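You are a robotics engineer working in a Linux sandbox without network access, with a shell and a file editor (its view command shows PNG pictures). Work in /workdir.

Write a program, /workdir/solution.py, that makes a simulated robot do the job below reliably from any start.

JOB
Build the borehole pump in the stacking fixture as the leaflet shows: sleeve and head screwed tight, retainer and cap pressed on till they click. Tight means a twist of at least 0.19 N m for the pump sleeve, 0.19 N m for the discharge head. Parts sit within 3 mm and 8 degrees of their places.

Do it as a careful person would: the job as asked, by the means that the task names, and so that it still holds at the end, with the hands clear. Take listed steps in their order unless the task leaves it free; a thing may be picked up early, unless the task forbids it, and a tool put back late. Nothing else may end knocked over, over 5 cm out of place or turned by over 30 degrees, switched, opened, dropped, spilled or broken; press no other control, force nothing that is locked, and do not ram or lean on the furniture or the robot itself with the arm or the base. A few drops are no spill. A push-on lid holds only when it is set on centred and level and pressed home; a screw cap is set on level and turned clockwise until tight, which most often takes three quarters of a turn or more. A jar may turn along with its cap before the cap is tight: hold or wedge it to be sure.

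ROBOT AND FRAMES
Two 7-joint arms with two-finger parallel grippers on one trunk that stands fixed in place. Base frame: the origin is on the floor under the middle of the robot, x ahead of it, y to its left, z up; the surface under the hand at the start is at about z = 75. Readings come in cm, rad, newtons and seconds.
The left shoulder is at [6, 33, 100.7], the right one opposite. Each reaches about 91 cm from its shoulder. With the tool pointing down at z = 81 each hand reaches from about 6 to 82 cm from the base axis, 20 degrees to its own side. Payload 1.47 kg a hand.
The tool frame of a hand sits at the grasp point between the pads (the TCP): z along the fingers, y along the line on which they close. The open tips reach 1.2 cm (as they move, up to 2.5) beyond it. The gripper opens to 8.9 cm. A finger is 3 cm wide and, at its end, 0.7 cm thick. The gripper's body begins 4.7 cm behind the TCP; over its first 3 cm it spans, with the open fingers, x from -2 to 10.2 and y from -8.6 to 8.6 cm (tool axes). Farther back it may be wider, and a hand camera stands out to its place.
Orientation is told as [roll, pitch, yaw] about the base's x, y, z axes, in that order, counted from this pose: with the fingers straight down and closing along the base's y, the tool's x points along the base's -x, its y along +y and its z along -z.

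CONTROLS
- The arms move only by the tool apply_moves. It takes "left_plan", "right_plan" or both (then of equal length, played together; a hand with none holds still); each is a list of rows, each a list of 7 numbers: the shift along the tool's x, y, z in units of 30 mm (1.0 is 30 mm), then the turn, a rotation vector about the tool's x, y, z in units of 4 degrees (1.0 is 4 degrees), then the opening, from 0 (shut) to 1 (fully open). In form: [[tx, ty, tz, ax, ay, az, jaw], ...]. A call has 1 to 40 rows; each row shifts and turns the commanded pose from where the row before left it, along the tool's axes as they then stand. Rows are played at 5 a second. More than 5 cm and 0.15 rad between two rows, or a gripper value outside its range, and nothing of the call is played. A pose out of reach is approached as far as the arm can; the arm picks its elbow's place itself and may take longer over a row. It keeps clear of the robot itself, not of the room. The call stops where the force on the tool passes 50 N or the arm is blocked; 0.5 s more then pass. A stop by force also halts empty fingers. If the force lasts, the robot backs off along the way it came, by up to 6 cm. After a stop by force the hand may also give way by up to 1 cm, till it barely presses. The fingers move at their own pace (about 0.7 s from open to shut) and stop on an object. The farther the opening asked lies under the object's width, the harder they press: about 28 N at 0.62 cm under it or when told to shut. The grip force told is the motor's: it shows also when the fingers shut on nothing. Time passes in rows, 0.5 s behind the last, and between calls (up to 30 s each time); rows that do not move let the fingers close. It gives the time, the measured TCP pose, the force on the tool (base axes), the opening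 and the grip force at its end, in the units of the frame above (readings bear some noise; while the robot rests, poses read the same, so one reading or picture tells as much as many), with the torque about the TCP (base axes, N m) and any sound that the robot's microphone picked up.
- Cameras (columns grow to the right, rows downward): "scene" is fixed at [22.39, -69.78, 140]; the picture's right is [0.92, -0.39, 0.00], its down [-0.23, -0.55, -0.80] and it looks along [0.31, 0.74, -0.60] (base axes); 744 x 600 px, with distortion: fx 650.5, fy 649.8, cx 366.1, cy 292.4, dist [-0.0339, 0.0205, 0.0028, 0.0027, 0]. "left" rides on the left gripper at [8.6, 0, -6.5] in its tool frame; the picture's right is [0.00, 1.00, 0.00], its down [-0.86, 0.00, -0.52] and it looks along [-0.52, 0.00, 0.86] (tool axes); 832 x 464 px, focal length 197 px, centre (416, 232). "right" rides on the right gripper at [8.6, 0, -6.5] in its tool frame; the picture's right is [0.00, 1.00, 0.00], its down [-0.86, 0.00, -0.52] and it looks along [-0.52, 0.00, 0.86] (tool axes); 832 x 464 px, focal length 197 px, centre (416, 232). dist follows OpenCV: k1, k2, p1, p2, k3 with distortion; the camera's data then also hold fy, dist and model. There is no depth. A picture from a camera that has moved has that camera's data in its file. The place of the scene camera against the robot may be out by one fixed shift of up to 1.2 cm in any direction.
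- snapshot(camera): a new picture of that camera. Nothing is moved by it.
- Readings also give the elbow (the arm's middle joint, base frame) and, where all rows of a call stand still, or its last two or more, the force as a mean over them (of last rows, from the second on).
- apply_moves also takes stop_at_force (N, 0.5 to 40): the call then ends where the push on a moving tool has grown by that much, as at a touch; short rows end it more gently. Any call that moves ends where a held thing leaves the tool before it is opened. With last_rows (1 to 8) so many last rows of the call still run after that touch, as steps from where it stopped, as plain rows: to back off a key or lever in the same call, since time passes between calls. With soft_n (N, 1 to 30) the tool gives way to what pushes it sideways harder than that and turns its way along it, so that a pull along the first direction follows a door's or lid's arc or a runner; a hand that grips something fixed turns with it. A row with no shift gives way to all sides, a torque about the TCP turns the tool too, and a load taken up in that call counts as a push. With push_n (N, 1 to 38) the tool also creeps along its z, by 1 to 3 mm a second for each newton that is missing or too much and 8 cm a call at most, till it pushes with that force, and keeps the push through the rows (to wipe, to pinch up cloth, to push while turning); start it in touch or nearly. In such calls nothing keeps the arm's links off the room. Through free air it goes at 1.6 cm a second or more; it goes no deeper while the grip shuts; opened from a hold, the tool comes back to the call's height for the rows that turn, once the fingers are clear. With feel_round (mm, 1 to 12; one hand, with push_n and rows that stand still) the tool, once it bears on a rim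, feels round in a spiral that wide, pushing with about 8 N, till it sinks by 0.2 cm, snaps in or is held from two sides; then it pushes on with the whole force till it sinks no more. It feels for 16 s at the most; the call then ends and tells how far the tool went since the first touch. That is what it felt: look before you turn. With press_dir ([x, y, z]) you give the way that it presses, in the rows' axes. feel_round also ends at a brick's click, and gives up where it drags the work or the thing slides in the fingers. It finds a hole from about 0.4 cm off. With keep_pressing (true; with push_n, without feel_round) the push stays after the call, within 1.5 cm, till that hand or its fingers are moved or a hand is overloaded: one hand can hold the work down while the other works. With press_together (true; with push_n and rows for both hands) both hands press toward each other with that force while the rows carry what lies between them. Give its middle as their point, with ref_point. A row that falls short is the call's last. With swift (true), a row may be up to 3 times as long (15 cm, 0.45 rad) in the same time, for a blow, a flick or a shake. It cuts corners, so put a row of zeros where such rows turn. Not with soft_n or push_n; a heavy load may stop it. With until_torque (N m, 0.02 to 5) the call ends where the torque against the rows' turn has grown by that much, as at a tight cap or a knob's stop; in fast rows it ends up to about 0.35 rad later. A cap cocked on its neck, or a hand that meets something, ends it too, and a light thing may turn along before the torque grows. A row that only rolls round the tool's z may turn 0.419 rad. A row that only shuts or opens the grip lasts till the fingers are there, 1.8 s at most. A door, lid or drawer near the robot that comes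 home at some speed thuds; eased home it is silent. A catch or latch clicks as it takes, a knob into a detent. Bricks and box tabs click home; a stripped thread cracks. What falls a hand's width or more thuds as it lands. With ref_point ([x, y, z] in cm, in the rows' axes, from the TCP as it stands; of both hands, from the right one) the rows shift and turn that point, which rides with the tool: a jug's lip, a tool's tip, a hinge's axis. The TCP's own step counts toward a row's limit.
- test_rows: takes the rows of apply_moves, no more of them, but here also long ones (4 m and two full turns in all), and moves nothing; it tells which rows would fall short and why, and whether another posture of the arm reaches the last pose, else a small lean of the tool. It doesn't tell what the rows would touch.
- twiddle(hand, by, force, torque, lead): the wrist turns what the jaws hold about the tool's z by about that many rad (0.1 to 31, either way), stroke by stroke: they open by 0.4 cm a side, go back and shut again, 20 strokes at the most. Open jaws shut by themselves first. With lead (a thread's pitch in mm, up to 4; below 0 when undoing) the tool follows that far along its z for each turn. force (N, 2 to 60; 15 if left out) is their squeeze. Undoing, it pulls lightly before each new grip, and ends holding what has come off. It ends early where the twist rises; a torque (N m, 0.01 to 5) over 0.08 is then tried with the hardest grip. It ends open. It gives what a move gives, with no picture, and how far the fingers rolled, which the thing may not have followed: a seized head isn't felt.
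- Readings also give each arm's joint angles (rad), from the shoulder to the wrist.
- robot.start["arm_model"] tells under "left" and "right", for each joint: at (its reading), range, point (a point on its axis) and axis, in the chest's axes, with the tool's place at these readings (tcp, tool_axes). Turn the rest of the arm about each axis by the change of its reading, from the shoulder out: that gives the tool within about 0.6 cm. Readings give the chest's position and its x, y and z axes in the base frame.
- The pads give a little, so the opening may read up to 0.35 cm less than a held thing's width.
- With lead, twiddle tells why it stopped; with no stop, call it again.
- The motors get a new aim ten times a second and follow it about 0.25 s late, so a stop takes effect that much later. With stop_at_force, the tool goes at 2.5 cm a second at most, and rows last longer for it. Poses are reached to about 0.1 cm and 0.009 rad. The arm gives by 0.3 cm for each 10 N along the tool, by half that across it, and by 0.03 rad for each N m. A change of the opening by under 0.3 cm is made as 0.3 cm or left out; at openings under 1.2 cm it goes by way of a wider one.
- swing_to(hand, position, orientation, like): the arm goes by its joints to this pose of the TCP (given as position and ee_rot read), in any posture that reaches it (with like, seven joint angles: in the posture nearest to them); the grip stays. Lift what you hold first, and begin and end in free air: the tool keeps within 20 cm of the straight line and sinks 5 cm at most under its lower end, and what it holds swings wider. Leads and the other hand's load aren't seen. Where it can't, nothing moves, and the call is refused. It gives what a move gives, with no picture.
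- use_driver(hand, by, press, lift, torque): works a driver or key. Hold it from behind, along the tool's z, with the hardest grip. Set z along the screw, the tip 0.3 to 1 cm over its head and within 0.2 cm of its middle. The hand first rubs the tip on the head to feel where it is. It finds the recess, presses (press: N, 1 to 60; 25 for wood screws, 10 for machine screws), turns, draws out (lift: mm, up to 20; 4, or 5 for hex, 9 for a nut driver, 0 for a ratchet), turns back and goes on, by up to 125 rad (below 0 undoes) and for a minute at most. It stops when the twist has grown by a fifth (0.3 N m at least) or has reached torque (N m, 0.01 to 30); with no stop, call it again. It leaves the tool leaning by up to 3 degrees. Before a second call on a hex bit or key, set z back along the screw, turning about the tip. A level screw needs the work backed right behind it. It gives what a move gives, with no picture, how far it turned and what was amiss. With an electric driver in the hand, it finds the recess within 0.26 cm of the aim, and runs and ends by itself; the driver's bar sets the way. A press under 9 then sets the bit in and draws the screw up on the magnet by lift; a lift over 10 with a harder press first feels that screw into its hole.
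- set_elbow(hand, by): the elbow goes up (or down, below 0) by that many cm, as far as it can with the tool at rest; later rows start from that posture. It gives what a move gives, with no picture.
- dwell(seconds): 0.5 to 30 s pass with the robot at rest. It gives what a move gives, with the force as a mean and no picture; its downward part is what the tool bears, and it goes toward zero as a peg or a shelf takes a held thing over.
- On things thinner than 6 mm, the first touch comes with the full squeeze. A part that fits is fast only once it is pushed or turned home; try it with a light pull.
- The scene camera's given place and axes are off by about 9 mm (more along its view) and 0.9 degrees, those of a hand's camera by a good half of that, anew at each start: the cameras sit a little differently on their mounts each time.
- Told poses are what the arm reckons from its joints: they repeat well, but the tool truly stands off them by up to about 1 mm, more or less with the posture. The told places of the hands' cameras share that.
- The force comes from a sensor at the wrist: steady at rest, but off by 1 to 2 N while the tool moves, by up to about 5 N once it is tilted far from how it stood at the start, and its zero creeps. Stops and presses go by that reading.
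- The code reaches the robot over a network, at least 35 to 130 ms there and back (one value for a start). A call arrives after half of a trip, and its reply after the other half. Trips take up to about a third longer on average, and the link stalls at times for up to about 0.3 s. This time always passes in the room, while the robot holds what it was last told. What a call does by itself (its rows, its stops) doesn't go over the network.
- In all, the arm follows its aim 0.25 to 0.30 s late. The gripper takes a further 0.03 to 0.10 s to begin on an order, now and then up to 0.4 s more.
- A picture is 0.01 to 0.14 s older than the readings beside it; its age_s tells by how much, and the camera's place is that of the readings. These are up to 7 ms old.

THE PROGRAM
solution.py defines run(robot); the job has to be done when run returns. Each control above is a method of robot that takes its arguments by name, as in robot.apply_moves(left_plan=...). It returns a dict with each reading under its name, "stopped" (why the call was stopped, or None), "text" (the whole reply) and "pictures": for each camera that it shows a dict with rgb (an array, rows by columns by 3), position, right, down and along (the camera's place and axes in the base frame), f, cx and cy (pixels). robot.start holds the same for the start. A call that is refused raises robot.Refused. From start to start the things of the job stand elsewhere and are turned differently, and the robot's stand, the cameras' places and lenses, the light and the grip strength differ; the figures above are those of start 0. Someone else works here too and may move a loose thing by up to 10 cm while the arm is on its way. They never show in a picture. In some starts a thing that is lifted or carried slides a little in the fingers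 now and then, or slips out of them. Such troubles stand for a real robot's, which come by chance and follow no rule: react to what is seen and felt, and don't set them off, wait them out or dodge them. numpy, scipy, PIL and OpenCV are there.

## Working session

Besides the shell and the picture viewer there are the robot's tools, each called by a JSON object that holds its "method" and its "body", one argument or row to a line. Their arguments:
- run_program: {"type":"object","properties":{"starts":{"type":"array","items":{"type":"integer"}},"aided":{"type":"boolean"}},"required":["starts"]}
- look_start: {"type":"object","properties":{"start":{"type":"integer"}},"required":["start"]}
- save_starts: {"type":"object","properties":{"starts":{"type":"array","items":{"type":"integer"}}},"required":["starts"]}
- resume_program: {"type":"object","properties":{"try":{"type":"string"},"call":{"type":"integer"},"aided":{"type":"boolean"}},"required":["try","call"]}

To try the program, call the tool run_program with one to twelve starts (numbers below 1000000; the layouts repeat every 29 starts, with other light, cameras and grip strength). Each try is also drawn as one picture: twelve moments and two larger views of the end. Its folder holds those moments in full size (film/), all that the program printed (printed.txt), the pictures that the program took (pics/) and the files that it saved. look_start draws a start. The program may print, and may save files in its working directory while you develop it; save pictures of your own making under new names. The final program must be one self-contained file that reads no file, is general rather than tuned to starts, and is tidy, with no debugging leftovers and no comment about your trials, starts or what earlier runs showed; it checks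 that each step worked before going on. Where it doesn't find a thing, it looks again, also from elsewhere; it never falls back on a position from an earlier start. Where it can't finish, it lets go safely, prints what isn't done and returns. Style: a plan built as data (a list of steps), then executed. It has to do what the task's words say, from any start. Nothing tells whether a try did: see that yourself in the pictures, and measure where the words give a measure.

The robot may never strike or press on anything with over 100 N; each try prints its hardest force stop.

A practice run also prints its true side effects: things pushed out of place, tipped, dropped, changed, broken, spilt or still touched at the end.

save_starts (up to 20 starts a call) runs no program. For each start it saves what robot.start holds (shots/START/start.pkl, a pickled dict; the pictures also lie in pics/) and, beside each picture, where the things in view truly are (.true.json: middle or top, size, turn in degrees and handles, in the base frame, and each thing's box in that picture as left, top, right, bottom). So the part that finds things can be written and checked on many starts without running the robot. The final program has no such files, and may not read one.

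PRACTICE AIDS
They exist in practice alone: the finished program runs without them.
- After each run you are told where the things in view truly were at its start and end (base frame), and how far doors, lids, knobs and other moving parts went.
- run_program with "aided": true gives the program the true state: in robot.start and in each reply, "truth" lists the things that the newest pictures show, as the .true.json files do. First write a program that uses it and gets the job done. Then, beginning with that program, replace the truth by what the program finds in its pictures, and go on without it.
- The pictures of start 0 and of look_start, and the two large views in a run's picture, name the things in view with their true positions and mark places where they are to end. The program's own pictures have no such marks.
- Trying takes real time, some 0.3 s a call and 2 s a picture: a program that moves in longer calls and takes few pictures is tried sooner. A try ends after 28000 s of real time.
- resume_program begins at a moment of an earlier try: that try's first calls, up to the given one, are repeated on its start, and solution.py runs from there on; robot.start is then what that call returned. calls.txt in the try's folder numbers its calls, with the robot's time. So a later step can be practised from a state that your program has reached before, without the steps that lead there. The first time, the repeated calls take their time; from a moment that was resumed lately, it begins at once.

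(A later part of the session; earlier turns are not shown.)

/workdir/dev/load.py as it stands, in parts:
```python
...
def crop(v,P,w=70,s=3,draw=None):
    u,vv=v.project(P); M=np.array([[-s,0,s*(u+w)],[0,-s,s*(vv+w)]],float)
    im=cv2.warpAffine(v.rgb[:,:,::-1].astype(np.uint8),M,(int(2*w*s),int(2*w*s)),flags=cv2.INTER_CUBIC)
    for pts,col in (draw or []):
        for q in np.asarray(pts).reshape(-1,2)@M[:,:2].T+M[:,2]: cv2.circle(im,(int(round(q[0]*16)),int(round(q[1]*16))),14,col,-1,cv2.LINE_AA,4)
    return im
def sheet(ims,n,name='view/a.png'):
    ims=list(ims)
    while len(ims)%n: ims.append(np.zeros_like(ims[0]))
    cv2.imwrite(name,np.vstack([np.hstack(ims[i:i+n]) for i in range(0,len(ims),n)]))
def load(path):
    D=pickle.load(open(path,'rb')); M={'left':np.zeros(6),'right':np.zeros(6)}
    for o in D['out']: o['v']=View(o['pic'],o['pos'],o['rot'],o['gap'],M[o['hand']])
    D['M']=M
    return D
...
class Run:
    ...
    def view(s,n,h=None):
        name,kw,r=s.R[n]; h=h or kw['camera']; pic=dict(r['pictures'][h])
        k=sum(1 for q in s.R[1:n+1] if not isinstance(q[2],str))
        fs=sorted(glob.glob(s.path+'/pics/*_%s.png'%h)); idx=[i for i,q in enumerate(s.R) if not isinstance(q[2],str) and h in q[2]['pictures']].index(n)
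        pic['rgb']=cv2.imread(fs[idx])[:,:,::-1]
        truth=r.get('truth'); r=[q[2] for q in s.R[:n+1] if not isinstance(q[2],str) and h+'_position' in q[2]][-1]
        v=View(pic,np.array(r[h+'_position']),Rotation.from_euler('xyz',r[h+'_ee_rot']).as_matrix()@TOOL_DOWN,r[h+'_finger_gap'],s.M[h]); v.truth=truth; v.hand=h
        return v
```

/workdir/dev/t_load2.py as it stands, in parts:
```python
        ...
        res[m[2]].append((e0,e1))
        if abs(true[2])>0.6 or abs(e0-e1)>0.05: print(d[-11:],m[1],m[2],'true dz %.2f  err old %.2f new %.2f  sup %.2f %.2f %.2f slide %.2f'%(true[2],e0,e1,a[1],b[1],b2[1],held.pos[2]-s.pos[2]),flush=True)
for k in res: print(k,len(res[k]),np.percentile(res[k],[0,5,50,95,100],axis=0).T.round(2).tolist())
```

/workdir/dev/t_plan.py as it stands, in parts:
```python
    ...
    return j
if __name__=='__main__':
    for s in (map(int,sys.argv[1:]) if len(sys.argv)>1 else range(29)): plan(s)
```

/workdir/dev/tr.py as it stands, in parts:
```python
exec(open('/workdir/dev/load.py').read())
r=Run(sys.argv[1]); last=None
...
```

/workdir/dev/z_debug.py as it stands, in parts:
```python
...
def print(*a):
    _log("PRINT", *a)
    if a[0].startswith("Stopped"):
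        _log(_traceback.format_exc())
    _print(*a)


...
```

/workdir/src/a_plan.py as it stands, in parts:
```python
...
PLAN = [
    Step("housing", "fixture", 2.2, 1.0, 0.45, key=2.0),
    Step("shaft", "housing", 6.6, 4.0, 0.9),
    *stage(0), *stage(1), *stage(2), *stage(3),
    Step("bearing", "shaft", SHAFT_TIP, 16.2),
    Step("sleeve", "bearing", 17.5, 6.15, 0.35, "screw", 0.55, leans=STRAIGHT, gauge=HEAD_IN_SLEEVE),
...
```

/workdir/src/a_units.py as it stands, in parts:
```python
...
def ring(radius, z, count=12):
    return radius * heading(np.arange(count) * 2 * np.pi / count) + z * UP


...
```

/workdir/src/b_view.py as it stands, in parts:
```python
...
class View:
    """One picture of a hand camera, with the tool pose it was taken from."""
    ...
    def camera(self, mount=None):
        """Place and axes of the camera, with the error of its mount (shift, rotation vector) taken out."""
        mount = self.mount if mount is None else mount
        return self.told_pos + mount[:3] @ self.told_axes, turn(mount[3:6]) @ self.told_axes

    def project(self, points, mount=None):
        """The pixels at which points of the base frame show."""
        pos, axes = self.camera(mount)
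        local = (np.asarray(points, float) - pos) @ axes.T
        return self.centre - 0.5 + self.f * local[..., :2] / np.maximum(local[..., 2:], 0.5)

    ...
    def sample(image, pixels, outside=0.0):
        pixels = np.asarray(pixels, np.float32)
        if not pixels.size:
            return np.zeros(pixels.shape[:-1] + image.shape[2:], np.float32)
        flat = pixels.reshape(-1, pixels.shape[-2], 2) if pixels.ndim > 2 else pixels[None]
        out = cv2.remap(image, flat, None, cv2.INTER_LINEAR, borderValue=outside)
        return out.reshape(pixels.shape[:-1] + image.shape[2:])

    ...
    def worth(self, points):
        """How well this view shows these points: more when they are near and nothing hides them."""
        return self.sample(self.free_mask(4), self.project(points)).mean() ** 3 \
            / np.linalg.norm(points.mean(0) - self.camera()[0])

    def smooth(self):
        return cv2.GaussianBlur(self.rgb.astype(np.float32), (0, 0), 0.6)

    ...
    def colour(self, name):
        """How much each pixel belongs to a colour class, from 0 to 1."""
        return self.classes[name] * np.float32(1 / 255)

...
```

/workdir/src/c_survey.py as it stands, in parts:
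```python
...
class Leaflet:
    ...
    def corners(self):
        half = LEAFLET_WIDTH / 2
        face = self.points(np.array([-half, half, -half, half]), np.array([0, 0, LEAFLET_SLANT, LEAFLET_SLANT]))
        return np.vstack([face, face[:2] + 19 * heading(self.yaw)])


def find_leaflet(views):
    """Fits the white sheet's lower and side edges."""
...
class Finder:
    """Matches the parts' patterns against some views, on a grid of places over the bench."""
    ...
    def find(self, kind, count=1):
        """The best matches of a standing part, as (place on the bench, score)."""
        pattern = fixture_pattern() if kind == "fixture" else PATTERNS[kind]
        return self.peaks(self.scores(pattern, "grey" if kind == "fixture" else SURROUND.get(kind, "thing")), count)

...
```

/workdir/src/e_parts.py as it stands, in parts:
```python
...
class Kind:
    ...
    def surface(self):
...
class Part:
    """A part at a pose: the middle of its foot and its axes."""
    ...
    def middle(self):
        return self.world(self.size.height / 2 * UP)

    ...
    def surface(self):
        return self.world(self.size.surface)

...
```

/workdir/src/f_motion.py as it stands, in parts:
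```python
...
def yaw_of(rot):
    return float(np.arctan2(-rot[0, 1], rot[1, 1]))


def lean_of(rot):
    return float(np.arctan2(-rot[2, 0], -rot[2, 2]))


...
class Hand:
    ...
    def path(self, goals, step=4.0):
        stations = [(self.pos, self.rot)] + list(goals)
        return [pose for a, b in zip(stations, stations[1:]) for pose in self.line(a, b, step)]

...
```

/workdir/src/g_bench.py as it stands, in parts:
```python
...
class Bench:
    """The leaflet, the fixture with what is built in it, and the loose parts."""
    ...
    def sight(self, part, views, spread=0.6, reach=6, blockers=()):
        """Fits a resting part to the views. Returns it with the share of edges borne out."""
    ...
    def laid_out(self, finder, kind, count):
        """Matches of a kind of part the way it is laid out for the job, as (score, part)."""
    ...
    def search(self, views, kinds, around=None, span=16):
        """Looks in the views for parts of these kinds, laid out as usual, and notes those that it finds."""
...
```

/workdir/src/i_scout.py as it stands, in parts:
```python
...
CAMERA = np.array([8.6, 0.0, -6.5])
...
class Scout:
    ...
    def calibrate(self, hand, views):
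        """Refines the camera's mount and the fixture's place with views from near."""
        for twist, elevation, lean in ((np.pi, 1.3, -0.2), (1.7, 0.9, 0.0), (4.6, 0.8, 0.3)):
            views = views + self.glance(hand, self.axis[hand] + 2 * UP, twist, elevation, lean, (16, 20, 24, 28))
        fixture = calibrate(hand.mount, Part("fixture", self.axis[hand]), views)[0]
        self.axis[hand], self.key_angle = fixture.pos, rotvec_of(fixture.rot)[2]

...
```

```bash
cd /workdir; grep -n "BUILT bearing" runs/028_start126/log.txt; awk '/BUILT bearing/{f=1} f' runs/028_start126/log.txt | grep -v "fit " | head -40 | cut -c1-170
cat > dev/pics.py <<'E'
# views of a run without log: tool pose from the camera's data
exec(open('/workdir/dev/load.py').read())
def pics(run):
    out=[]
    for f in sorted(glob.glob('/workdir/runs/%s/pics/*.json'%run)):
        if 'true' in f or 'scene' in f: continue
        out.append(f[:-5])
    return out
def pview(f,gap=6.0,mount=None):
    d=json.load(open(f+'.json')); d['rgb']=cv2.imread(f+'.png')[:,:,::-1]
    A=np.array([d['right'],d['down'],d['along']]); T=np.array([[0,1,0],[-0.857,0,-0.515],[-0.515,0,0.857]])
    rot=Rotation.from_matrix(A.T@T).as_matrix(); pos=np.array(d['position'])-rot@CAMERA
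    v=View(d,pos,rot,gap,np.zeros(6) if mount is None else mount); v.name=os.path.basename(f); return v
def contact(fs,n=4,s=0.5,name='view/a.png'):
    ims=[]
    for f in fs:
        v=pview(f); im=cv2.resize(v.rgb[:,:,::-1],None,fx=s,fy=s,interpolation=cv2.INTER_AREA)
        cv2.putText(im,'%s %s'%(v.name,np.round(v.tool_pos,0)),(3,12),0,0.42,(0,255,255),1); ims.append(im)
    sheet(ims,n,name)
E
python3 - <<'E'
exec(open('/workdir/dev/pics.py').read())
fs=pics('027_start126')
for f in fs[-34:]:
    v=pview(f); print(v.name,np.round(v.tool_pos,1),'yaw %.0f lean %.2f'%(np.degrees(yaw_of(v.tool_rot)),lean_of(v.tool_rot)))
E
```

```text
157:[234 488s] BUILT bearing
[234 488s] BUILT bearing
[234 488s] choose right sleeve [26.5, -4.5, 75.0] tilt 90 yaw -71 spin 180 lean 0.79 lower 0.0
[241 505s]   closed gap 5.43 joints [1.3, 0.1, -0.8, 2.7, 1.4, 0.8, -2.7]
[246 517s]   <apply_moves> stopped in row 12 (right hand): touch F [-0.1, -0.4, -3.6] T [0.04, -0.02, -0.01]
[246 517s]   bench touch at -0.01 True
[248 521s] SET DOWN sleeve [36.0, -3.0, 75.0] tilt 0 yaw 0
[248 521s] choose right head [40.9, -16.1, 75.0] tilt 0 yaw 0 spin 210 lean 0.00 lower 0.0
[254 529s]   closed gap 3.95 joints [0.4, 0.0, 0.1, 2.5, -0.0, 0.6, -0.1]
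[257 533s]   mouth-axis [0.0, 0.0, 13.4] joints [0.5, -0.3, 0.2, 2.3, 0.1, 1.1, -0.1]
[260 541s]   <apply_moves> stopped in row 19 (right hand): touch F [-0.6, -0.2, -2.3] T [0.01, -0.07, -0.01]
[260 541s]   lowered to 11.86 off axis [0.07, -0.06] F [-0.6, -0.2, -2.3] gap 3.95
[261 541s]   height 11.90
[266 552s]   <apply_moves> stopped in row 12 (right hand): touch F [-0.1, -0.1, -2.4] T [0.01, -0.07, -0.01]
[266 552s]   bench touch at 0.03 True
[268 555s] SET DOWN head [41.0, -16.1, 75.0] tilt 0 yaw 0
[268 555s] TRIAL proved True tilt [3.1]
[268 555s] choose right sleeve [35.9, -3.0, 75.0] tilt 180 yaw -86 spin 75 lean 2.15 lower 0.0
[274 566s]   closed gap 5.40 joints [-0.6, -1.1, 1.6, 2.9, -0.4, -0.6, 1.6]
[279 578s]   <apply_moves> stopped in row 10 (right hand): touch F [0.1, -0.6, -3.4] T [0.13, -0.1, -0.04]
[279 578s]   bench touch at 0.08 True
[281 581s] SET DOWN sleeve [36.1, -3.0, 75.0] tilt 90 yaw -150
[281 581s] choose left sleeve [36.1, -3.0, 75.0] tilt 90 yaw -150 spin 0 lean 0.79 lower 0.0
[289 599s]   closed gap 5.40 joints [-0.9, -0.9, 2.1, 2.2, -0.0, 0.7, 1.9]
[294 612s]   <apply_moves> stopped in row 10 (left hand): touch F [0.5, -0.8, -3.1] T [0.1, 0.02, -0.11]
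[294 612s]   bench touch at 0.06 True
[296 615s] SET DOWN sleeve [34.0, 35.1, 75.0] tilt 0 yaw 0
[296 615s] choose left sleeve [34.0, 35.1, 75.0] tilt 0 yaw 0 spin 0 lean 0.00 lower 0.0
[302 624s]   closed gap 5.43 joints [0.0, -0.5, -0.1, 2.9, -0.1, 0.8, 0.2]
[306 630s]   mouth-axis [0.03, 0.02, 17.5] joints [0.3, -0.4, 0.1, 2.2, 0.0, 1.3, -0.1]
[312 646s]   <apply_moves> stopped in row 4 (left hand): touch F [-0.4, 0.2, -2.2] T [0.01, 0.12, -0.01]
[312 646s]   lowered to 6.14 off axis [0.12, -0.02] F [-0.4, 0.2, -2.2] gap 5.43
[313 709s]   <twiddle> fingers rolled: 18.326 | strokes: 7 F [0.8, 0.1, 0.1] T [0.0, 0.12, -0.03]
[314 729s]   <twiddle> fingers rolled: 0.454 | strokes: 2 | stopped: the twist at the wrist rose to the torque asked for F [0.3, -0.5, 0.2] T [0.08, 0.04, -0.02]
[316 732s] BUILT sleeve
[316 732s] choose right head [41.0, -16.1, 75.0] tilt 0 yaw 0 spin 165 lean 0.00 lower 0.0
[323 744s]   closed gap 4.00 joints [-0.1, 0.0, 0.5, 2.5, -0.0, 0.6, 0.0]
[326 750s]   mouth-axis [0.0, 0.06, 19.0] joints [0.3, 0.4, 0.8, 1.5, -0.3, 1.3, 0.1]
[329 757s]   <apply_moves> stopped in row 17 (right hand): touch F [-1.1, -0.9, -2.6] T [0.07, -0.15, 0.0]
[329 757s]   lowered to 18.03 off axis [0.03, 0.08] F [-1.1, -0.9, -2.6] gap 4.00
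[330 822s]   <twiddle> fingers rolled: 18.5 | strokes: 7 F [-0.1, -0.4, -0.3] T [0.05, -0.02, -0.02]
278_right [27.5 -8.  84.4] yaw -70 lean -0.77
281_right [27.4 -8.1 77.8] yaw -70 lean -0.77
285_right [36.  -3.  89.2] yaw -135 lean 0.79
292_right [ 40.8 -16.2  83.8] yaw -150 lean 0.00
295_right [ 40.9 -16.1  80.4] yaw -150 lean 0.00
299_right [33.3 -5.7 95.4] yaw -135 lean 0.00
306_right [35.8 -3.2 92.3] yaw -135 lean -0.01
309_right [ 40.6 -16.3  84.4] yaw -149 lean -0.02
315_right [35.6 -3.5 92.3] yaw -105 lean -0.98
318_right [35.5 -3.6 85.1] yaw -105 lean -0.98
323_right [38.8 -1.3 82.1] yaw -150 lean 0.58
331_left [32.7 -4.9 84.5] yaw -149 lean -0.78
334_left [32.6 -5.3 78. ] yaw -149 lean -0.78
339_left [34.1 35.1 89.5] yaw -180 lean 0.79
345_left [33.7 35.2 92.3] yaw 97 lean -0.26
348_left [33.6 35.3 85.9] yaw 97 lean -0.26
351_left [33.6 35.2 92.3] yaw 97 lean -0.26
353_left [33.9 34.7 89.8] yaw -90 lean -0.25
360_left [33.7 35.3 92.3] yaw 96 lean -0.26
363_left [33.6 35.4 85.9] yaw 95 lean -0.26
366_left [33.6 35.3 92.3] yaw 95 lean -0.26
368_left [33.8 34.7 89.8] yaw -90 lean -0.25
375_left [33.6 35.4 92.4] yaw 100 lean -0.26
378_left [33.4 35.4 85.9] yaw 100 lean -0.26
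381_left [33.4 35.4 92.3] yaw 100 lean -0.26
383_left [33.8 34.6 90. ] yaw -90 lean -0.25
390_left [33.6 35.3 92.4] yaw 96 lean -0.26
393_left [33.5 35.4 85.9] yaw 96 lean -0.26
396_left [33.5 35.3 92.3] yaw 96 lean -0.26
398_left [33.8 34.7 89.9] yaw -90 lean -0.26
404_left [33.6 35.4 92.4] yaw 99 lean -0.26
407_left [33.5 35.5 85.9] yaw 99 lean -0.26
411_left [33.5 35.5 92.3] yaw 99 lean -0.26
413_left [33.8 34.7 90. ] yaw -90 lean -0.26
```

```bash
cd /workdir; python3 - <<'E'
exec(open('/workdir/dev/pics.py').read())
fs=pics('027_start132')
print([os.path.basename(f) for f in fs[:12]], [os.path.basename(f) for f in fs[-22:]])
P=np.array([33.6,-23.8,76.2])
ims=[]
for f in fs[:8]+fs[-16:]:
    v=pview(f,8.9); u=v.project(P)
    if 0<u[0]<832 and 0<u[1]<464:
        im=crop(v,P,50,2.5,[(u,(0,0,255))]); cv2.putText(im,v.name,(3,12),0,0.45,(0,255,255),1); ims.append(im)
sheet(ims,6)
E
```

```text
['000_left', '000_right', '008_left', '010_left', '014_right', '017_right', '020_right', '022_right', '025_right', '029_left', '032_left', '035_left'] ['271_right', '274_left', '277_right', '280_left', '284_right', '286_right', '289_right', '293_right', '302_right', '305_left', '308_left', '312_left', '321_left', '323_left', '325_left', '329_right', '332_left', '335_right', '339_left', '342_right', '345_left', '348_right']
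```

View /workdir/view/a.png

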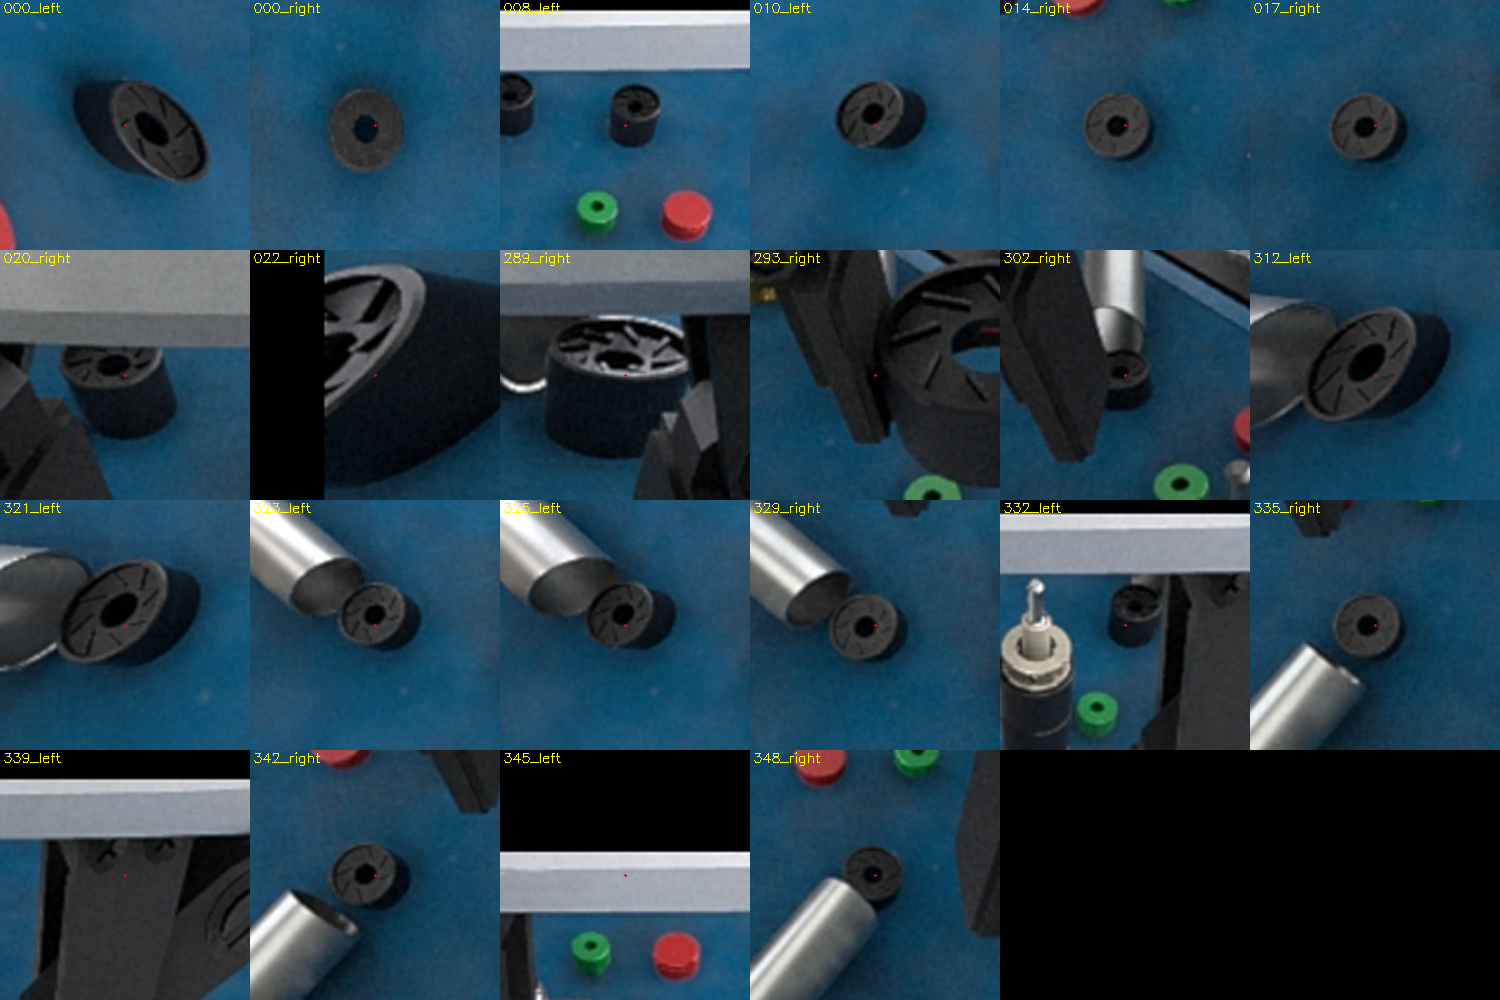

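```bash
cd /workdir; cat src/d_fit.py src/e_parts.py
```

```text
# ---------------------------------------------------------------- fitting edge models

@dataclass
class Shape:
    """A body about its z axis, with z = 0 at its foot."""
    rings: list                                    # solid rings: inner radius, outer radius, bottom, top
    circles: list = field(default_factory=list)    # edges: radius, height
    walls: list = field(default_factory=list)      # outlines of cylinders: radius, bottom, top
    lines: list = field(default_factory=list)      # straight edges: two ends
    boxes: list = field(default_factory=list)      # solid boxes: low corner, high corner
    under: list = field(default_factory=list)      # circles that show only from below

    def hides(self, points, eye):
        """Whether the body lies between each point and the eye."""
        ways = eye - points
        ways /= np.linalg.norm(ways, axis=1, keepdims=True)
        probes = points[:, None] + ways[:, None] * np.r_[0.12:1:0.12, 1:7:0.3, 7:14:0.7][:, None]
        radius, z = np.hypot(probes[..., 0], probes[..., 1]), probes[..., 2]
        hidden = np.zeros(radius.shape, bool)
        for inner, outer, bottom, top in self.rings:
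            hidden |= (radius > inner + 0.04 * (inner > 0)) & (radius < outer - 0.04) & (z > bottom + 0.04) \
                & (z < top - 0.04)
        for low, high in self.boxes:
            hidden |= np.all((probes > np.add(low, 0.04)) & (probes < np.subtract(high, 0.04)), -1)
        return hidden.any(1)

    def edges(self, eye):
        """Points and tangents of the edges that can be seen from the eye."""
        points, tangents, segments = [], [], list(self.lines)
        for radius, z in self.circles + self.under * bool(eye[2] < 0):
            angles = np.linspace(0, 2 * np.pi, 2 * int(radius * 14 + 4), endpoint=False) + np.arctan2(eye[1], eye[0])
            points.append(radius * heading(angles) + z * UP)
            tangents.append(heading(angles + np.pi / 2))
        for radius, bottom, top in self.walls:
            for side in (-1, 1):
                angle = np.arctan2(eye[1], eye[0]) + side * np.arccos(min(radius / np.hypot(*eye[:2]), 1))
                segments.append((radius * heading(angle) + bottom * UP, radius * heading(angle) + top * UP))
        for a, b in segments:
            way = np.subtract(b, a)
            count = int(np.linalg.norm(way) / 0.28) + 1
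            points.append(a + np.outer((np.arange(count) + 1) / (count + 1), way))
            tangents.append(np.tile(way / np.linalg.norm(way), (count, 1)))
        points, tangents = np.vstack(points), np.vstack(tangents)
        shown = ~self.hides(points, eye)
        return points[shown], tangents[shown]


def polygon(corners):
    return list(zip(corners, np.roll(corners, 1, 0)))


def hexagon(across_flats, z):
    """Edges of a hexagon with flats facing along x."""
    return polygon(across_flats / np.sqrt(3) * heading(np.radians(np.arange(30, 390, 60))) + z * UP)


def rectangle(x, y, z):
    return polygon(np.array([[x, y, z], [-x, y, z], [-x, -y, z], [x, -y, z]]))


class Sighting:
    """The edges of a body in one view: where the model puts them, and where the picture has them."""

    def __init__(self, view, body, blockers=(), reach=0):
        self.view = view
        eye = view.camera()[0]
        local, tangents = body.shape.edges(body.local(eye))
        points = body.pos + local @ body.rot.T
        pixels = view.project(points)
        along = view.project(points + 0.02 * tangents @ body.rot.T) - pixels
        lengths = np.linalg.norm(along, axis=1)
        keep = (view.sample(view.free_mask(2 if view.mount.any() else 12), pixels) > 0.99) & (lengths > 1e-3)
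        for other in blockers:
            keep &= ~other.shape.hides(other.local(points), other.local(eye))
        self.share = keep.sum() / max(len(keep), 1)
        self.local, pixels, along = local[keep], pixels[keep], along[keep] / lengths[keep, None]
        self.normals = np.stack([-along[:, 1], along[:, 0]], 1)
        self.found, self.weights = pixels, np.zeros(len(pixels))
        if len(pixels) > 5:
            self.trace(pixels + self.best_shift(pixels, reach) if reach else pixels, along)

    def strength(self, pixels):
        """The colour contrast across each edge point, from 0 to 1."""
        dx, dy = (self.view.sample(slope, pixels, (0, 0, 0)) for slope in self.view.slopes)
        across = np.linalg.norm(dx * self.normals[:, :1] + dy * self.normals[:, 1:], axis=-1)
        total = np.sqrt((dx ** 2 + dy ** 2).sum(-1)) + 1.5
        return across / (across + 6) * (across / total) ** 3

    def best_shift(self, pixels, reach):
        steps = np.arange(-reach, reach + 0.1)
        shifts = np.stack(np.meshgrid(steps, steps), -1).reshape(-1, 2)
        scores = self.strength(pixels + shifts[:, None]).mean(1)
        return shifts[(scores * (1 - 0.06 * (shifts ** 2).sum(1) / reach ** 2)).argmax()]

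    def trace(self, pixels, along):
        """Finds the strongest edge of the picture across each edge point of the model."""
        offsets = np.arange(-2.5, 2.51, 0.25)
        line = pixels + offsets[:, None, None] * self.normals
        contrast = 0
        for side in (-0.8, 0, 0.8):
            dx, dy = (self.view.sample(slope, line + side * along, (0, 0, 0)) for slope in self.view.slopes)
            contrast = contrast + dx * self.normals[:, :1] + dy * self.normals[:, 1:]
        contrast = ndimage.gaussian_filter1d(np.linalg.norm(contrast / 3, axis=-1), 1.6, axis=0, mode="nearest")
        is_peak = (contrast[1:-1] >= contrast[:-2]) & (contrast[1:-1] > contrast[2:])
        best = (is_peak * contrast[1:-1] * np.exp(-offsets[1:-1, None] ** 2 / 4)).argmax(0)
        index = np.arange(len(pixels))
        before, peak, after = contrast[best, index], contrast[best + 1, index], contrast[best + 2, index]
        fine = np.clip((after - before) / np.maximum(4 * peak - 2 * before - 2 * after, 1e-6), -0.5, 0.5)
        self.found = pixels + (offsets[best + 1] + 0.25 * fine)[:, None] * self.normals
        self.weights = is_peak[best, index] * ramp(peak, 1.5, 9)

    def misses(self, body, mount=None):
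        """How many pixels the edges of this body lie off those of the picture."""
        pixels = self.view.project(body.pos + self.local @ body.rot.T, mount)
        return ((pixels - self.found) * self.normals).sum(1)

    def support(self, body):
        """The share of the visible edges that the picture bears out."""
        if len(self.local) <= 5:
            return 0.0
        return float(np.mean((np.abs(self.misses(body)) < 1.0) * ramp(self.weights, 0, 0.4)))


def robust(misses, weights):
    return np.sign(misses) * np.sqrt(weights * np.log1p((misses / 0.5) ** 2)) * 0.5


def fit(body, views, spreads, reach=6, blockers=(), axes=np.eye(3), pivot=None):
    """Moves a body onto its edges in the views.

    spreads: how far it is expected to be off, as shifts along and turns about the given axes; 0 where it is fixed.
    Returns the moved body and the share of its edges that the pictures bear out.
    """
    spreads = np.asarray(spreads, float)
    basis = np.kron(np.eye(2), axes) * spreads
    if pivot is not None:
        basis[:3] += np.cross(basis[3:].T, body.pos - pivot).T
    basis = basis[:, spreads > 0]
    amounts, moved = np.zeros(basis.shape[1]), body
    for search in (reach, 0, 0):
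        sightings = [Sighting(view, moved, blockers, search) for view in views]

        def residuals(x):
            guess = body.moved(basis @ x)
            if search:
                return np.concatenate([s.misses(guess) * np.sqrt(s.weights) * 0.5 for s in sightings] + [0.5 * x])
            return np.concatenate([robust(s.misses(guess), s.weights) for s in sightings] + [0.7 * x])

        amounts = optimize.least_squares(residuals, amounts, max_nfev=20).x
        moved = body.moved(basis @ amounts)
    counts = [len(s.local) + 1e-6 for s in sightings]
    return moved, float(np.average([s.support(moved) for s in sightings], weights=counts))


def evidence(body, views, blockers=()):
    """How many more of a body's edge points the views bear out than they deny."""
    sightings = [Sighting(view, body, blockers) for view in views]
    return sum((s.support(body) - 0.5) * len(s.local) for s in sightings)


def borne_out(body, support, views):
    """Whether the views show a fitted part, by its colour and its edges. Black on black shows few edges."""
    colour, points = body.pattern()[0][0]
    shares = [np.average(view.sample(view.colour(colour), view.project(points)),
                         weights=view.sample(view.free_mask(2), view.project(points)) + 0.01) for view in views]
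    return support > 0.85 or (max(shares) > 0.2 and support > {"diffuser": 0.4, "impeller": 0.62}.get(body.kind, 0.5))


def calibrate(mount, fixture, views):
    """Finds the error of a hand camera's mount, and the fixture's place as that arm reckons it."""
    spreads = np.array([0.5, 0.5, 0.5, 0.01, 0.01, 0.01])
    free = np.eye(6)[:, [0, 1, 5]]
    state, moved = np.r_[mount, 0, 0, 0], fixture
    for search in (16, 8, 3, 0, 0):
        sightings = [Sighting(view, moved, (), search) for view in views]

        def residuals(x):
            guess = fixture.moved(free @ x[6:])
            misses = [s.misses(guess, x[:6]) * (0.25 if search else 1) for s in sightings]
            return np.concatenate([robust(m, s.weights) for m, s in zip(misses, sightings)] + [x[:6] / spreads])

        state = optimize.least_squares(residuals, state, x_scale=np.r_[spreads, 1, 1, 0.05], max_nfev=30).x
        mount[:], moved = state[:6], fixture.moved(free @ state[6:])
    return moved, float(np.median([s.support(moved) for s in sightings]))


# ---------------------------------------------------------------- the parts

@dataclass(frozen=True)
class Kind:
    """A kind of part: its outline, how it is held and how it can come to rest."""
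    pieces: tuple            # convex pieces of its outline, each of (radius, height) from the foot up
    width: float = 0.0       # between the pads, when it stands
    low: float = 0.0         # height over its foot at which the fingertips then end
    band: tuple = ()         # where it is held when it has fallen: width, lowest and highest height
    colour: str = "steel"
    rests: tuple = (0,)      # tilts in degrees

    @cached_property
    def outline(self):
        return np.vstack(self.pieces)

    @cached_property
    def height(self):
        return self.outline[:, 1].max()

    @cached_property
    def radius(self):
        return self.outline[:, 0].max()

    @cached_property
    def play(self):
        """How far it can slide down in the fingers and still be held."""
        return max(0.5, self.height - self.low - 1.0)

    @cached_property
    def surface(self):
        points = []
        for piece in self.pieces:
            outline = [(0, piece[0][1]), *piece, (0, piece[-1][1])]
            for (r0, z0), (r1, z1) in zip(outline, outline[1:]):
                for share in np.linspace(0, 1, int(np.hypot(r1 - r0, z1 - z0) / 0.9) + 2)[1:]:
                    radius = r0 + share * (r1 - r0)
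                    points.append(ring(radius, z0 + share * (z1 - z0), int(radius * 7) + 4))
        return np.vstack(points)

    @cached_property
    def sections(self):
        """Radius and height of some cuts through it."""
        cuts = []
        for piece in self.pieces:
            radii, heights = np.transpose(piece)
            count = int(np.ptp(heights) / 1.5) + 2
            levels = heights[0] + np.ptp(heights) * (np.arange(count) + 0.5) / count
            cuts += [(np.interp(z, heights, radii), z) for z in levels]
        return cuts


KINDS = {
    "housing": Kind(([(2.3, 0), (2.8, 1.2), (2.8, 4.5), (2.4, 5.6)],),
                    5.55, 2.0, (5.55, 2.4, 3.4), "steel", (0, 90, 180)),
    "shaft": Kind(([(0.9, 0), (0.9, 2.5)], [(0.55, 2.5), (0.55, 12.2), (0.4, 13.8)]),
                  1.05, 9.6, (1.05, 9.6, 9.6), "steel", (0, 92, 103, 80)),
    "impeller": Kind(([(2.0, 0), (2.0, 1.0)], [(0.8, 1.0), (0.8, 2.4)]),
                     1.56, 1.2, (3.95, 0.5, 0.5), "white", (0, 90, 131, 180)),
    "diffuser": Kind(([(2.4, 0), (2.4, 2.4)],),
                     4.8, 0.45, (4.8, 1.2, 1.2), "black", (0, 90, 180)),
    "bearing": Kind(([(2.4, 0), (2.4, 1.2), (0.9, 1.6)],),
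                    4.71, 0.25, (4.71, 0.6, 0.6), "yellow", (0, 90, 165, 180)),
    "sleeve": Kind(([(2.7, 0), (2.7, 13.4)],),
                   5.35, 8.5, (5.35, 3.4, 10.0), "steel", (0, 90)),
    "head": Kind(([(2.4, 0), (2.8, 1.55), (2.8, 2.8)], [(2.0, 2.8), (2.0, 5.0)]),
                 3.96, 3.05, (5.55, 2.2, 2.2), "yellow", (0, 90, 110, 180)),
    "poppet": Kind(([(1.1, 0), (1.4, 0.55), (1.4, 0.95)], [(0.6, 0.95), (0.6, 3.7)]),
                   1.2, 2.7, (2.75, 0.75, 0.75), "white", (0, 107)),
    "retainer": Kind(([(1.4, 0), (1.8, 0.6), (1.8, 1.8)],),
                     3.55, 0.85, (3.55, 1.1, 1.1), "green", (0, 90, 180)),
    "cap": Kind(([(2.15, 0), (2.15, 1.3)],),
                4.23, 0.3, (4.23, 0.55, 0.55), "red", (0, 90, 180)),
    "fixture": Kind(([(3.8, 1.0), (3.8, 2.2)],)),
    "block": Kind(([(4.2, 0), (4.2, 0.6)], [(1.9, 0.6), (1.9, 2.4)])),
}
SHAFT_IN_BLOCK = 0.6
SPINS = np.radians(np.arange(0, 360, 15))


@dataclass(eq=False)
class Part:
    """A part at a pose: the middle of its foot and its axes."""
    kind: str
    pos: np.ndarray
    rot: np.ndarray = field(default_factory=lambda: np.eye(3))
    tried: list = field(default_factory=list)    # the tool's axes in each attempt to take it

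    @classmethod
    def resting(cls, kind, spot, tilt=0.0, yaw=0.0):
        """A part that rests with its middle over a spot, its top tilted toward a heading."""
        part = cls(kind, np.zeros(3), turn(yaw * UP) @ turn([0, tilt, 0]))
        part.pos = spot - part.spot
        return part

    @property
    def shape(self):
        return SHAPES[self.kind]

    @property
    def size(self):
        return KINDS[self.kind]

    @property
    def tilt(self):
        return float(np.arccos(np.clip(self.rot[2, 2], -1, 1)))

    @property
    def yaw(self):
        return float(np.arctan2(self.rot[1, 2], self.rot[0, 2]))

    @property
    def upright(self):
        return bool(self.rot[2, 2] > 0.9)

    @property
    def lying(self):
        return bool(abs(self.rot[2, 2]) < 0.9)

    @property
    def width(self):
        return self.size.width if self.upright else self.size.band[0]

    @property
    def middle(self):
        return self.world(self.size.height / 2 * UP)

    @property
    def top(self):
        return float(self.surface()[:, 2].max())

    @property
    def spot(self):
        """The place under its middle, at the height of its lowest point."""
        return np.r_[self.middle[:2], self.pos[2] + (self.size.outline @ [-np.sin(self.tilt), np.cos(self.tilt)]).min()]

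    def local(self, points):
        return (points - self.pos) @ self.rot

    def world(self, points):
        return self.pos + np.asarray(points, float) @ self.rot.T

    def moved(self, change):
        return Part(self.kind, self.pos + change[:3], turn(change[3:6]) @ self.rot)

    def swung(self, angle):
        return Part(self.kind, self.middle + turn(angle * UP) @ (self.pos - self.middle), turn(angle * UP) @ self.rot)

    def reversed(self):
        return Part(self.kind, self.world(self.size.height * UP), self.rot @ turn([0, np.pi, 0]))

    def become(self, other):
        self.pos, self.rot = other.pos, other.rot

    def surface(self):
        return self.world(self.size.surface)

    def hulls(self):
        return [self.world(np.vstack([ring(r, z) for r, z in piece])) for piece in self.size.pieces]

    def boxes(self):
        heights = np.linspace(0, self.size.height, int(self.size.height / 2) + 2)
        slices = [self.world(np.vstack([ring(self.size.radius, a), ring(self.size.radius, b)]))
                  for a, b in zip(heights, heights[1:])]
        return np.array([(points.min(0), points.max(0)) for points in slices])

    def pattern(self):
        """Points that show the part's colour in this pose, and pairs of points around it."""
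        inside = self.world(np.vstack([ring(0.75 * r, z, 6) for r, z in self.size.sections]))
        surface, ways = self.surface(), ring(1, 0, 8)
        around = [surface[(surface @ way).argmax()] + 0.7 * way for way in ways]
        if self.lying:
            around += [self.world([0, side * (r + 0.8), z]) for r, z in self.size.sections for side in (-1, 1)]
        around = np.array(around) * [1, 1, 0]
        return [(self.size.colour, inside)], outline_pairs(around, around + surface[:, 2].max() * UP)

    def grips(self, lean):
        """The ways to hold this part with this lean, as (spin, lean, lower)."""
        lowers = (0.0, 1.8, 3.6, 5.4) if self.lying and self.kind == "shaft" else (0.0,)
        return [(spin, lean, lower) for spin in ((0.0, np.pi) if self.lying else SPINS) for lower in lowers]

    def grasp(self, spin, lean, lower):
        """The tool's pose that holds this part: spun about its axis, leant against it, and that much lower on it."""
        rot, tip = attitude(spin, lean), tip_reach(self.width)
        tool = self.rot @ rot
        if self.upright:
            along = -np.sign(rot[2, 0]) * min(0.5, abs(lean))
            height = self.size.low + (1.5 - abs(along)) * abs(np.sin(lean))
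            return self.world(height * UP) - tool @ [along, 0, tip], tool
        # As far inside the pads as their lowest corner allows over what the part rests on.
        centre = self.world((self.size.band[2 if np.cos(lean) > 0 else 1] - lower) * UP)
        spare, sine, cosine = centre[2] - self.spot[2] - 0.18, max(abs(tool[2, 0]), 1e-3), max(-tool[2, 2], 1e-3)
        depth = min(max(1.0, self.size.radius - 0.9), max(spare / 2, spare - 1.5 * sine) / cosine)
        inset = min(1.5, (spare - depth * cosine) / sine + 0.01 / sine)
        return centre - tool @ [-np.sign(tool[2, 0]) * (1.5 - inset), 0, tip - depth], tool
```

```bash
cd /workdir; cat > dev/t_132.py <<'E'
exec(open('/workdir/dev/pics.py').read())
def survey_of(run,verbose=True):
    fs=pics(run); M={'left':np.zeros(6),'right':np.zeros(6)}
    V=[pview(f,8.9,M[f.split('_')[-1]]) for f in fs[:6]]
    leaflet=find_leaflet(V[:2]); spot=Finder(V[:2],(30,-25),(80,35),[leaflet.corners()]).find('fixture')[0][0]; ax=[]
    for h in M:
        f,sup=calibrate(M[h],Part('fixture',spot),[v for v in V if v.name.endswith(h)]); ax.append(f.pos)
    b=Bench(leaflet,Part('fixture',np.mean(ax,0)))
    return b,V[2:],M
if __name__=='__main__':
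    b,V,M=survey_of('027_start132')
    finder=b.finder(V,None,0)
    for kind in ('diffuser',):
        for sc,p in b.laid_out(finder,kind,7):
            best=sorted(V,key=lambda v:-v.worth(p.surface()))[:2]; q,sup=b.sight(p,best,reach=3)
            print(kind,p.pos,'%.2f %.2f'%(sc,sup),[v.name for v in best])
    b.search(V,[s.kind for s in PLAN]); print(len(b.loose),[(p.kind,np.round(p.middle[:2],1).tolist()) for p in b.loose if p.kind=='diffuser'])
    P=np.array([33.6,-23.8,75.])
    for v in V:
        px=v.project(P+ring(1.6,2.3)); red,g,bl=cv2.split(v.smooth()); ob=(bl>1.8*red+15)&(bl>g)
        print(v.name,v.sample(v.smooth(),px).mean(0),'unit',np.median(bl[ob]),'black',v.sample(v.colour('black'),px).mean())
E
python3 dev/t_132.py
```

```text
diffuser [ 45.605 -25.33   75.   ] 0.86 0.90 ['014_right', '017_right']
diffuser [ 52.805 -33.73   75.   ] 0.86 0.90 ['014_right', '017_right']
diffuser [ 50.005 -16.93   75.   ] 0.86 0.90 ['017_right', '014_right']
diffuser [ 33.205 -24.53   75.   ] 0.32 0.93 ['014_right', '017_right']
diffuser [37.205  1.47  75.   ] 0.20 0.30 ['010_left', '017_right']
diffuser [ 34.005 -40.93   75.   ] 0.18 0.40 ['014_right', '017_right']
diffuser [ 49.605 -13.33   75.   ] 0.11 0.21 ['017_right', '014_right']
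15 [('diffuser', [45.7, -25.3]), ('diffuser', [52.5, -33.7]), ('diffuser', [50.1, -16.8])]
008_left [29.792 31.522 34.43 ] unit 117.38493 black 0.9753007
010_left [50.98  50.553 50.996] unit 123.10936 black 0.8283088
014_right [59.001 58.689 58.292] unit 101.191185 black 0.1131303
017_right [55.654 55.751 54.751] unit 104.555756 black 0.27917084
```

```bash
cd /workdir; python3 - <<'E'
exec(open('/workdir/dev/pics.py').read())
fs=pics('027_start131')
P=np.array([43,0,97.5]); ims=[]
for f in fs[86:106]:
    v=pview(f,3); u=v.project(P); d=np.linalg.norm(v.camera()[0]-P)
    print(v.name,np.round(v.tool_pos,1),'yaw %.0f lean %.2f d %.0f'%(np.degrees(yaw_of(v.tool_rot)),lean_of(v.tool_rot),d))
    if 0<u[0]<832 and 0<u[1]<464 and d<20:
        im=crop(v,P,60,2.5,[(u,(0,0,255))]); cv2.putText(im,v.name,(3,12),0,0.45,(0,255,255),1); ims.append(im)
sheet(ims[:10],5)
E
```

```text
1770_right [ 42.7  -0.1 101.3] yaw -135 lean 0.00 d 13
1793_right [ 43.1   0.1 101.4] yaw -135 lean 0.00 d 14
1826_right [ 36.1 -18.1  82. ] yaw -150 lean -0.00 d 16
182_left [43.2  0.8 97.1] yaw 78 lean -0.59 d 10
1832_right [ 36.1 -18.1  83.8] yaw -153 lean 0.00 d 16
1835_right [ 36.1 -17.9  78.2] yaw -153 lean 0.00 d 19
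1839_right [ 40.6  -2.6 102.7] yaw -135 lean -0.00 d 13
1844_right [ 43.1   0.1 101.6] yaw -135 lean -0.01 d 14
1870_right [ 43.2   0.1 101.5] yaw -135 lean 0.00 d 14
187_right [ 44.3 -13.1  84.2] yaw -120 lean -0.60 d 11
1898_right [ 43.    0.3 101.5] yaw -135 lean 0.00 d 14
190_right [ 44.4 -13.   78.1] yaw -120 lean -0.60 d 14
1924_right [ 42.7  -0.1 101.4] yaw -135 lean 0.00 d 13
194_right [42.3 -3.9 97.6] yaw -106 lean -0.60 d 10
1955_right [ 36.  -18.1  82.1] yaw -150 lean 0.00 d 16
204_right [42.8 -0.7 96.7] yaw -106 lean -0.62 d 10
206_right [32.9 21.5 83.8] yaw -120 lean 0.00 d 30
209_right [32.4 21.7 78.7] yaw -120 lean 0.00 d 32
214_right [39.8 -0.9 98.2] yaw -164 lean -0.00 d 9
222_right [43.1  0.1 96.7] yaw -164 lean -0.00 d 10
```

View /workdir/view/a.png

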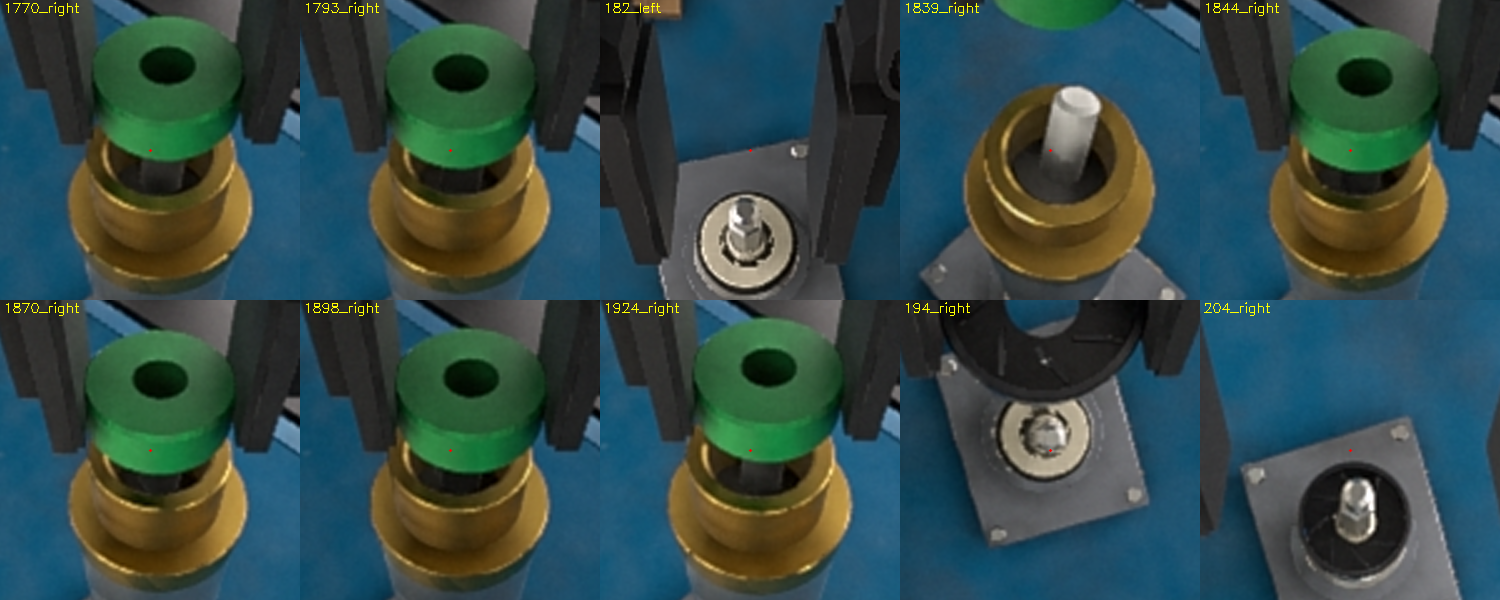

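```bash
cd /workdir; sed -i 's|    return out\ndef pview||' dev/pics.py; python3 - <<'E'
s=open('/workdir/dev/pics.py').read()
s=s.replace("        out.append(f[:-5])\n    return out","        out.append(f[:-5])\n    return sorted(out,key=lambda f:int(os.path.basename(f).split('_')[0]))")
open('/workdir/dev/pics.py','w').write(s)
exec(s)
fs=pics('027_start131')
P=np.array([43,0,97.5]); ims=[]
for f in fs:
    n=int(os.path.basename(f).split('_')[0])
    if not 405<n<720: continue
    v=pview(f,3); u=v.project(P); d=np.linalg.norm(v.camera()[0]-P)
    if 0<u[0]<832 and 0<u[1]<464 and d<20:
        print(v.name,np.round(v.tool_pos,2),'yaw %.0f lean %.2f d %.0f'%(np.degrees(yaw_of(v.tool_rot)),lean_of(v.tool_rot),d))
        im=crop(v,P,50,2.5,[(u,(0,0,255))]); cv2.putText(im,v.name,(3,12),0,0.45,(0,255,255),1); ims.append(im)
sheet(ims[:12],6)
E
sed -n 366,396p runs/027_start131/calls.txt | awk '{printf "%s:%s:%s ", $1,$2,substr($4,1,4)}'; echo; for r in runs/02[348]_*; do awk '/BUILT head/{f=1} /BUILT poppet/{f=0} f' $r/log.txt | grep "lowered\|fit poppet r5" | sed 's/.*lowered to/L/; s/.*fit poppet r5/P/; s/F .*//; s/at \[[^]]*\]//' | tr '\n' ' '; echo; done
```

```text
413_right [ 41.3   -1.78 104.52] yaw -135 lean 0.52 d 12
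418_right [ 43.68   0.74 102.26] yaw -135 lean 0.53 d 13
425_right [ 43.76   0.65 102.89] yaw -135 lean 0.52 d 14
434_right [ 40.58  -2.47 102.84] yaw -135 lean -0.00 d 13
440_right [ 43.05   0.09 101.62] yaw -135 lean 0.00 d 14
464_right [ 43.13   0.08 101.57] yaw -135 lean -0.01 d 14
490_right [ 42.92   0.11 101.51] yaw -135 lean -0.00 d 14
519_right [ 42.44  -0.24 101.28] yaw -135 lean -0.00 d 13
564_right [ 40.66  -2.57 102.68] yaw -135 lean 0.01 d 13
570_right [ 43.09   0.08 101.57] yaw -136 lean -0.01 d 14
597_right [ 43.14  -0.1  101.54] yaw -136 lean 0.01 d 14
624_right [ 42.87  -0.2  101.49] yaw -136 lean 0.00 d 13
652_right [ 42.77  -0.2  101.43] yaw -136 lean -0.00 d 13
694_right [ 40.72  -2.51 102.6 ] yaw -135 lean -0.00 d 13
699_right [ 43.11   0.15 101.51] yaw -135 lean -0.01 d 14
366:864.5:appl 367:865.7:appl 368:868.6:appl 369:868.7:snap 370:869.8:appl 371:870.8:appl 372:871.8:appl 373:875.3:appl 374:876.6:appl 375:877.8:appl 376:877.9:snap 377:882.1:appl 378:882.1:snap 379:883.0:appl 380:886.2:appl 381:886.2:snap 382:887.8:appl 383:889.1:appl 384:892.4:appl 385:892.5:snap 386:894.2:appl 387:895.4:appl 388:896.4:appl 389:897.3:appl 390:899.0:appl 391:899.1:snap 392:900.2:appl 393:901.1:appl 394:903.2:appl 395:904.0:appl 396:904.9:appl 
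L 21.69 off axis [0.14, 0.06]  L 19.83 off axis [0.05, -0.0]  P sup 0.67  d [0.01, -0.03, 0.07] tilt [-0.3, -0.0] 
L 21.82 off axis [-0.02, 0.05]  L 21.68 off axis [-0.03, -0.09]  L 21.81 off axis [0.1, -0.02]  L 21.71 off axis [-0.11, 0.03]  L 19.93 off axis [-0.13, -0.11]  P sup 0.89  d [-0.06, -0.1, 0.08] tilt [-0.6, 0.3] 
L 21.69 off axis [0.04, 0.05]  L 19.65 off axis [0.08, 0.02]  P sup 0.89  d [-0.05, -0.03, 0.06] tilt [0.1, -0.1] 
L 19.95 off axis [0.02, -0.03]  P sup 0.73  d [-0.04, -0.02, 0.07] tilt [-0.0, 0.2] 
L 19.67 off axis [-0.04, 0.02]  P sup 0.76  d [-0.06, -0.05, 0.08] tilt [-0.1, -0.4] 
L 19.72 off axis [0.07, 0.05]  P sup 0.75  d [-0.05, -0.16, 0.12] tilt [-0.0, -0.4] 
L 19.78 off axis [0.07, -0.04]  P sup 0.62  d [0.0, -0.0, 0.08] tilt [-0.0, 0.1] 
L 19.75 off axis [0.06, -0.01]  P sup 0.79  d [-0.02, 0.04, 0.08] tilt [-0.3, 0.2] 
L 19.66 off axis [-0.0, -0.09]  P sup 0.73  d [0.01, -0.11, 0.06] tilt [-0.4, -0.2] 
L 19.77 off axis [0.03, 0.02]  P sup 0.55  d [-0.04, 0.01, 0.07] tilt [-0.2, -0.1] 
L 21.79 off axis [0.01, 0.17]  L 19.81 off axis [-0.1, 0.06]  P sup 0.71  d [-0.06, 0.04, 0.07] tilt [0.2, -0.3] 
L 19.80 off axis [0.07, 0.03]  P sup 0.71  d [-0.05, -0.07, 0.06] tilt [-0.2, -0.3] 
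L 19.76 off axis [-0.07, -0.02]  P sup 0.75  d [-0.03, -0.06, 0.06] tilt [-0.4, -0.3] 
L 21.88 off axis [0.07, 0.17]  L 19.93 off axis [-0.01, -0.05]  P sup 0.69  d [-0.06, -0.04, 0.08] tilt [-0.5, -0.1] 
L 19.69 off axis [-0.07, -0.04]  P sup 0.80  d [-0.01, -0.03, 0.07] tilt [-0.3, -0.1] 
L 19.65 off axis [0.04, -0.05]  P sup 0.70  d [-0.15, -0.14, 0.08] tilt [-0.3, -0.0] 
L 21.77 off axis [0.08, 0.12]  L 19.71 off axis [-0.07, -0.09]  P sup 0.64  d [-0.02, -0.07, 0.05] tilt [-0.4, -0.1] 
L 21.79 off axis [0.02, -0.0]  L 21.78 off axis [-0.0, 0.15]  L 19.60 off axis [-0.1, -0.08]  P sup 0.89  d [-0.06, -0.05, 0.1] tilt [-0.2, -0.0] 
L 19.66 off axis [-0.01, 0.08]  P sup 0.64  d [-0.09, -0.07, 0.05] tilt [-0.2, 0.0] 
L 21.83 off axis [0.12, 0.14]  L 19.77 off axis [-0.08, 0.02]  P sup 0.71  d [-0.01, 0.02, 0.06] tilt [-0.3, -0.5] 
L 21.69 off axis [0.04, 0.06]  L 19.75 off axis [-0.03, -0.06]  P sup 0.63  d [-0.09, -0.03, 0.03] tilt [0.0, -0.2] 
L 21.78 off axis [0.03, 0.13]  L 19.87 off axis [-0.01, -0.04]  P sup 0.75  d [-0.01, -0.09, 0.05] tilt [-0.2, 0.1] 
```

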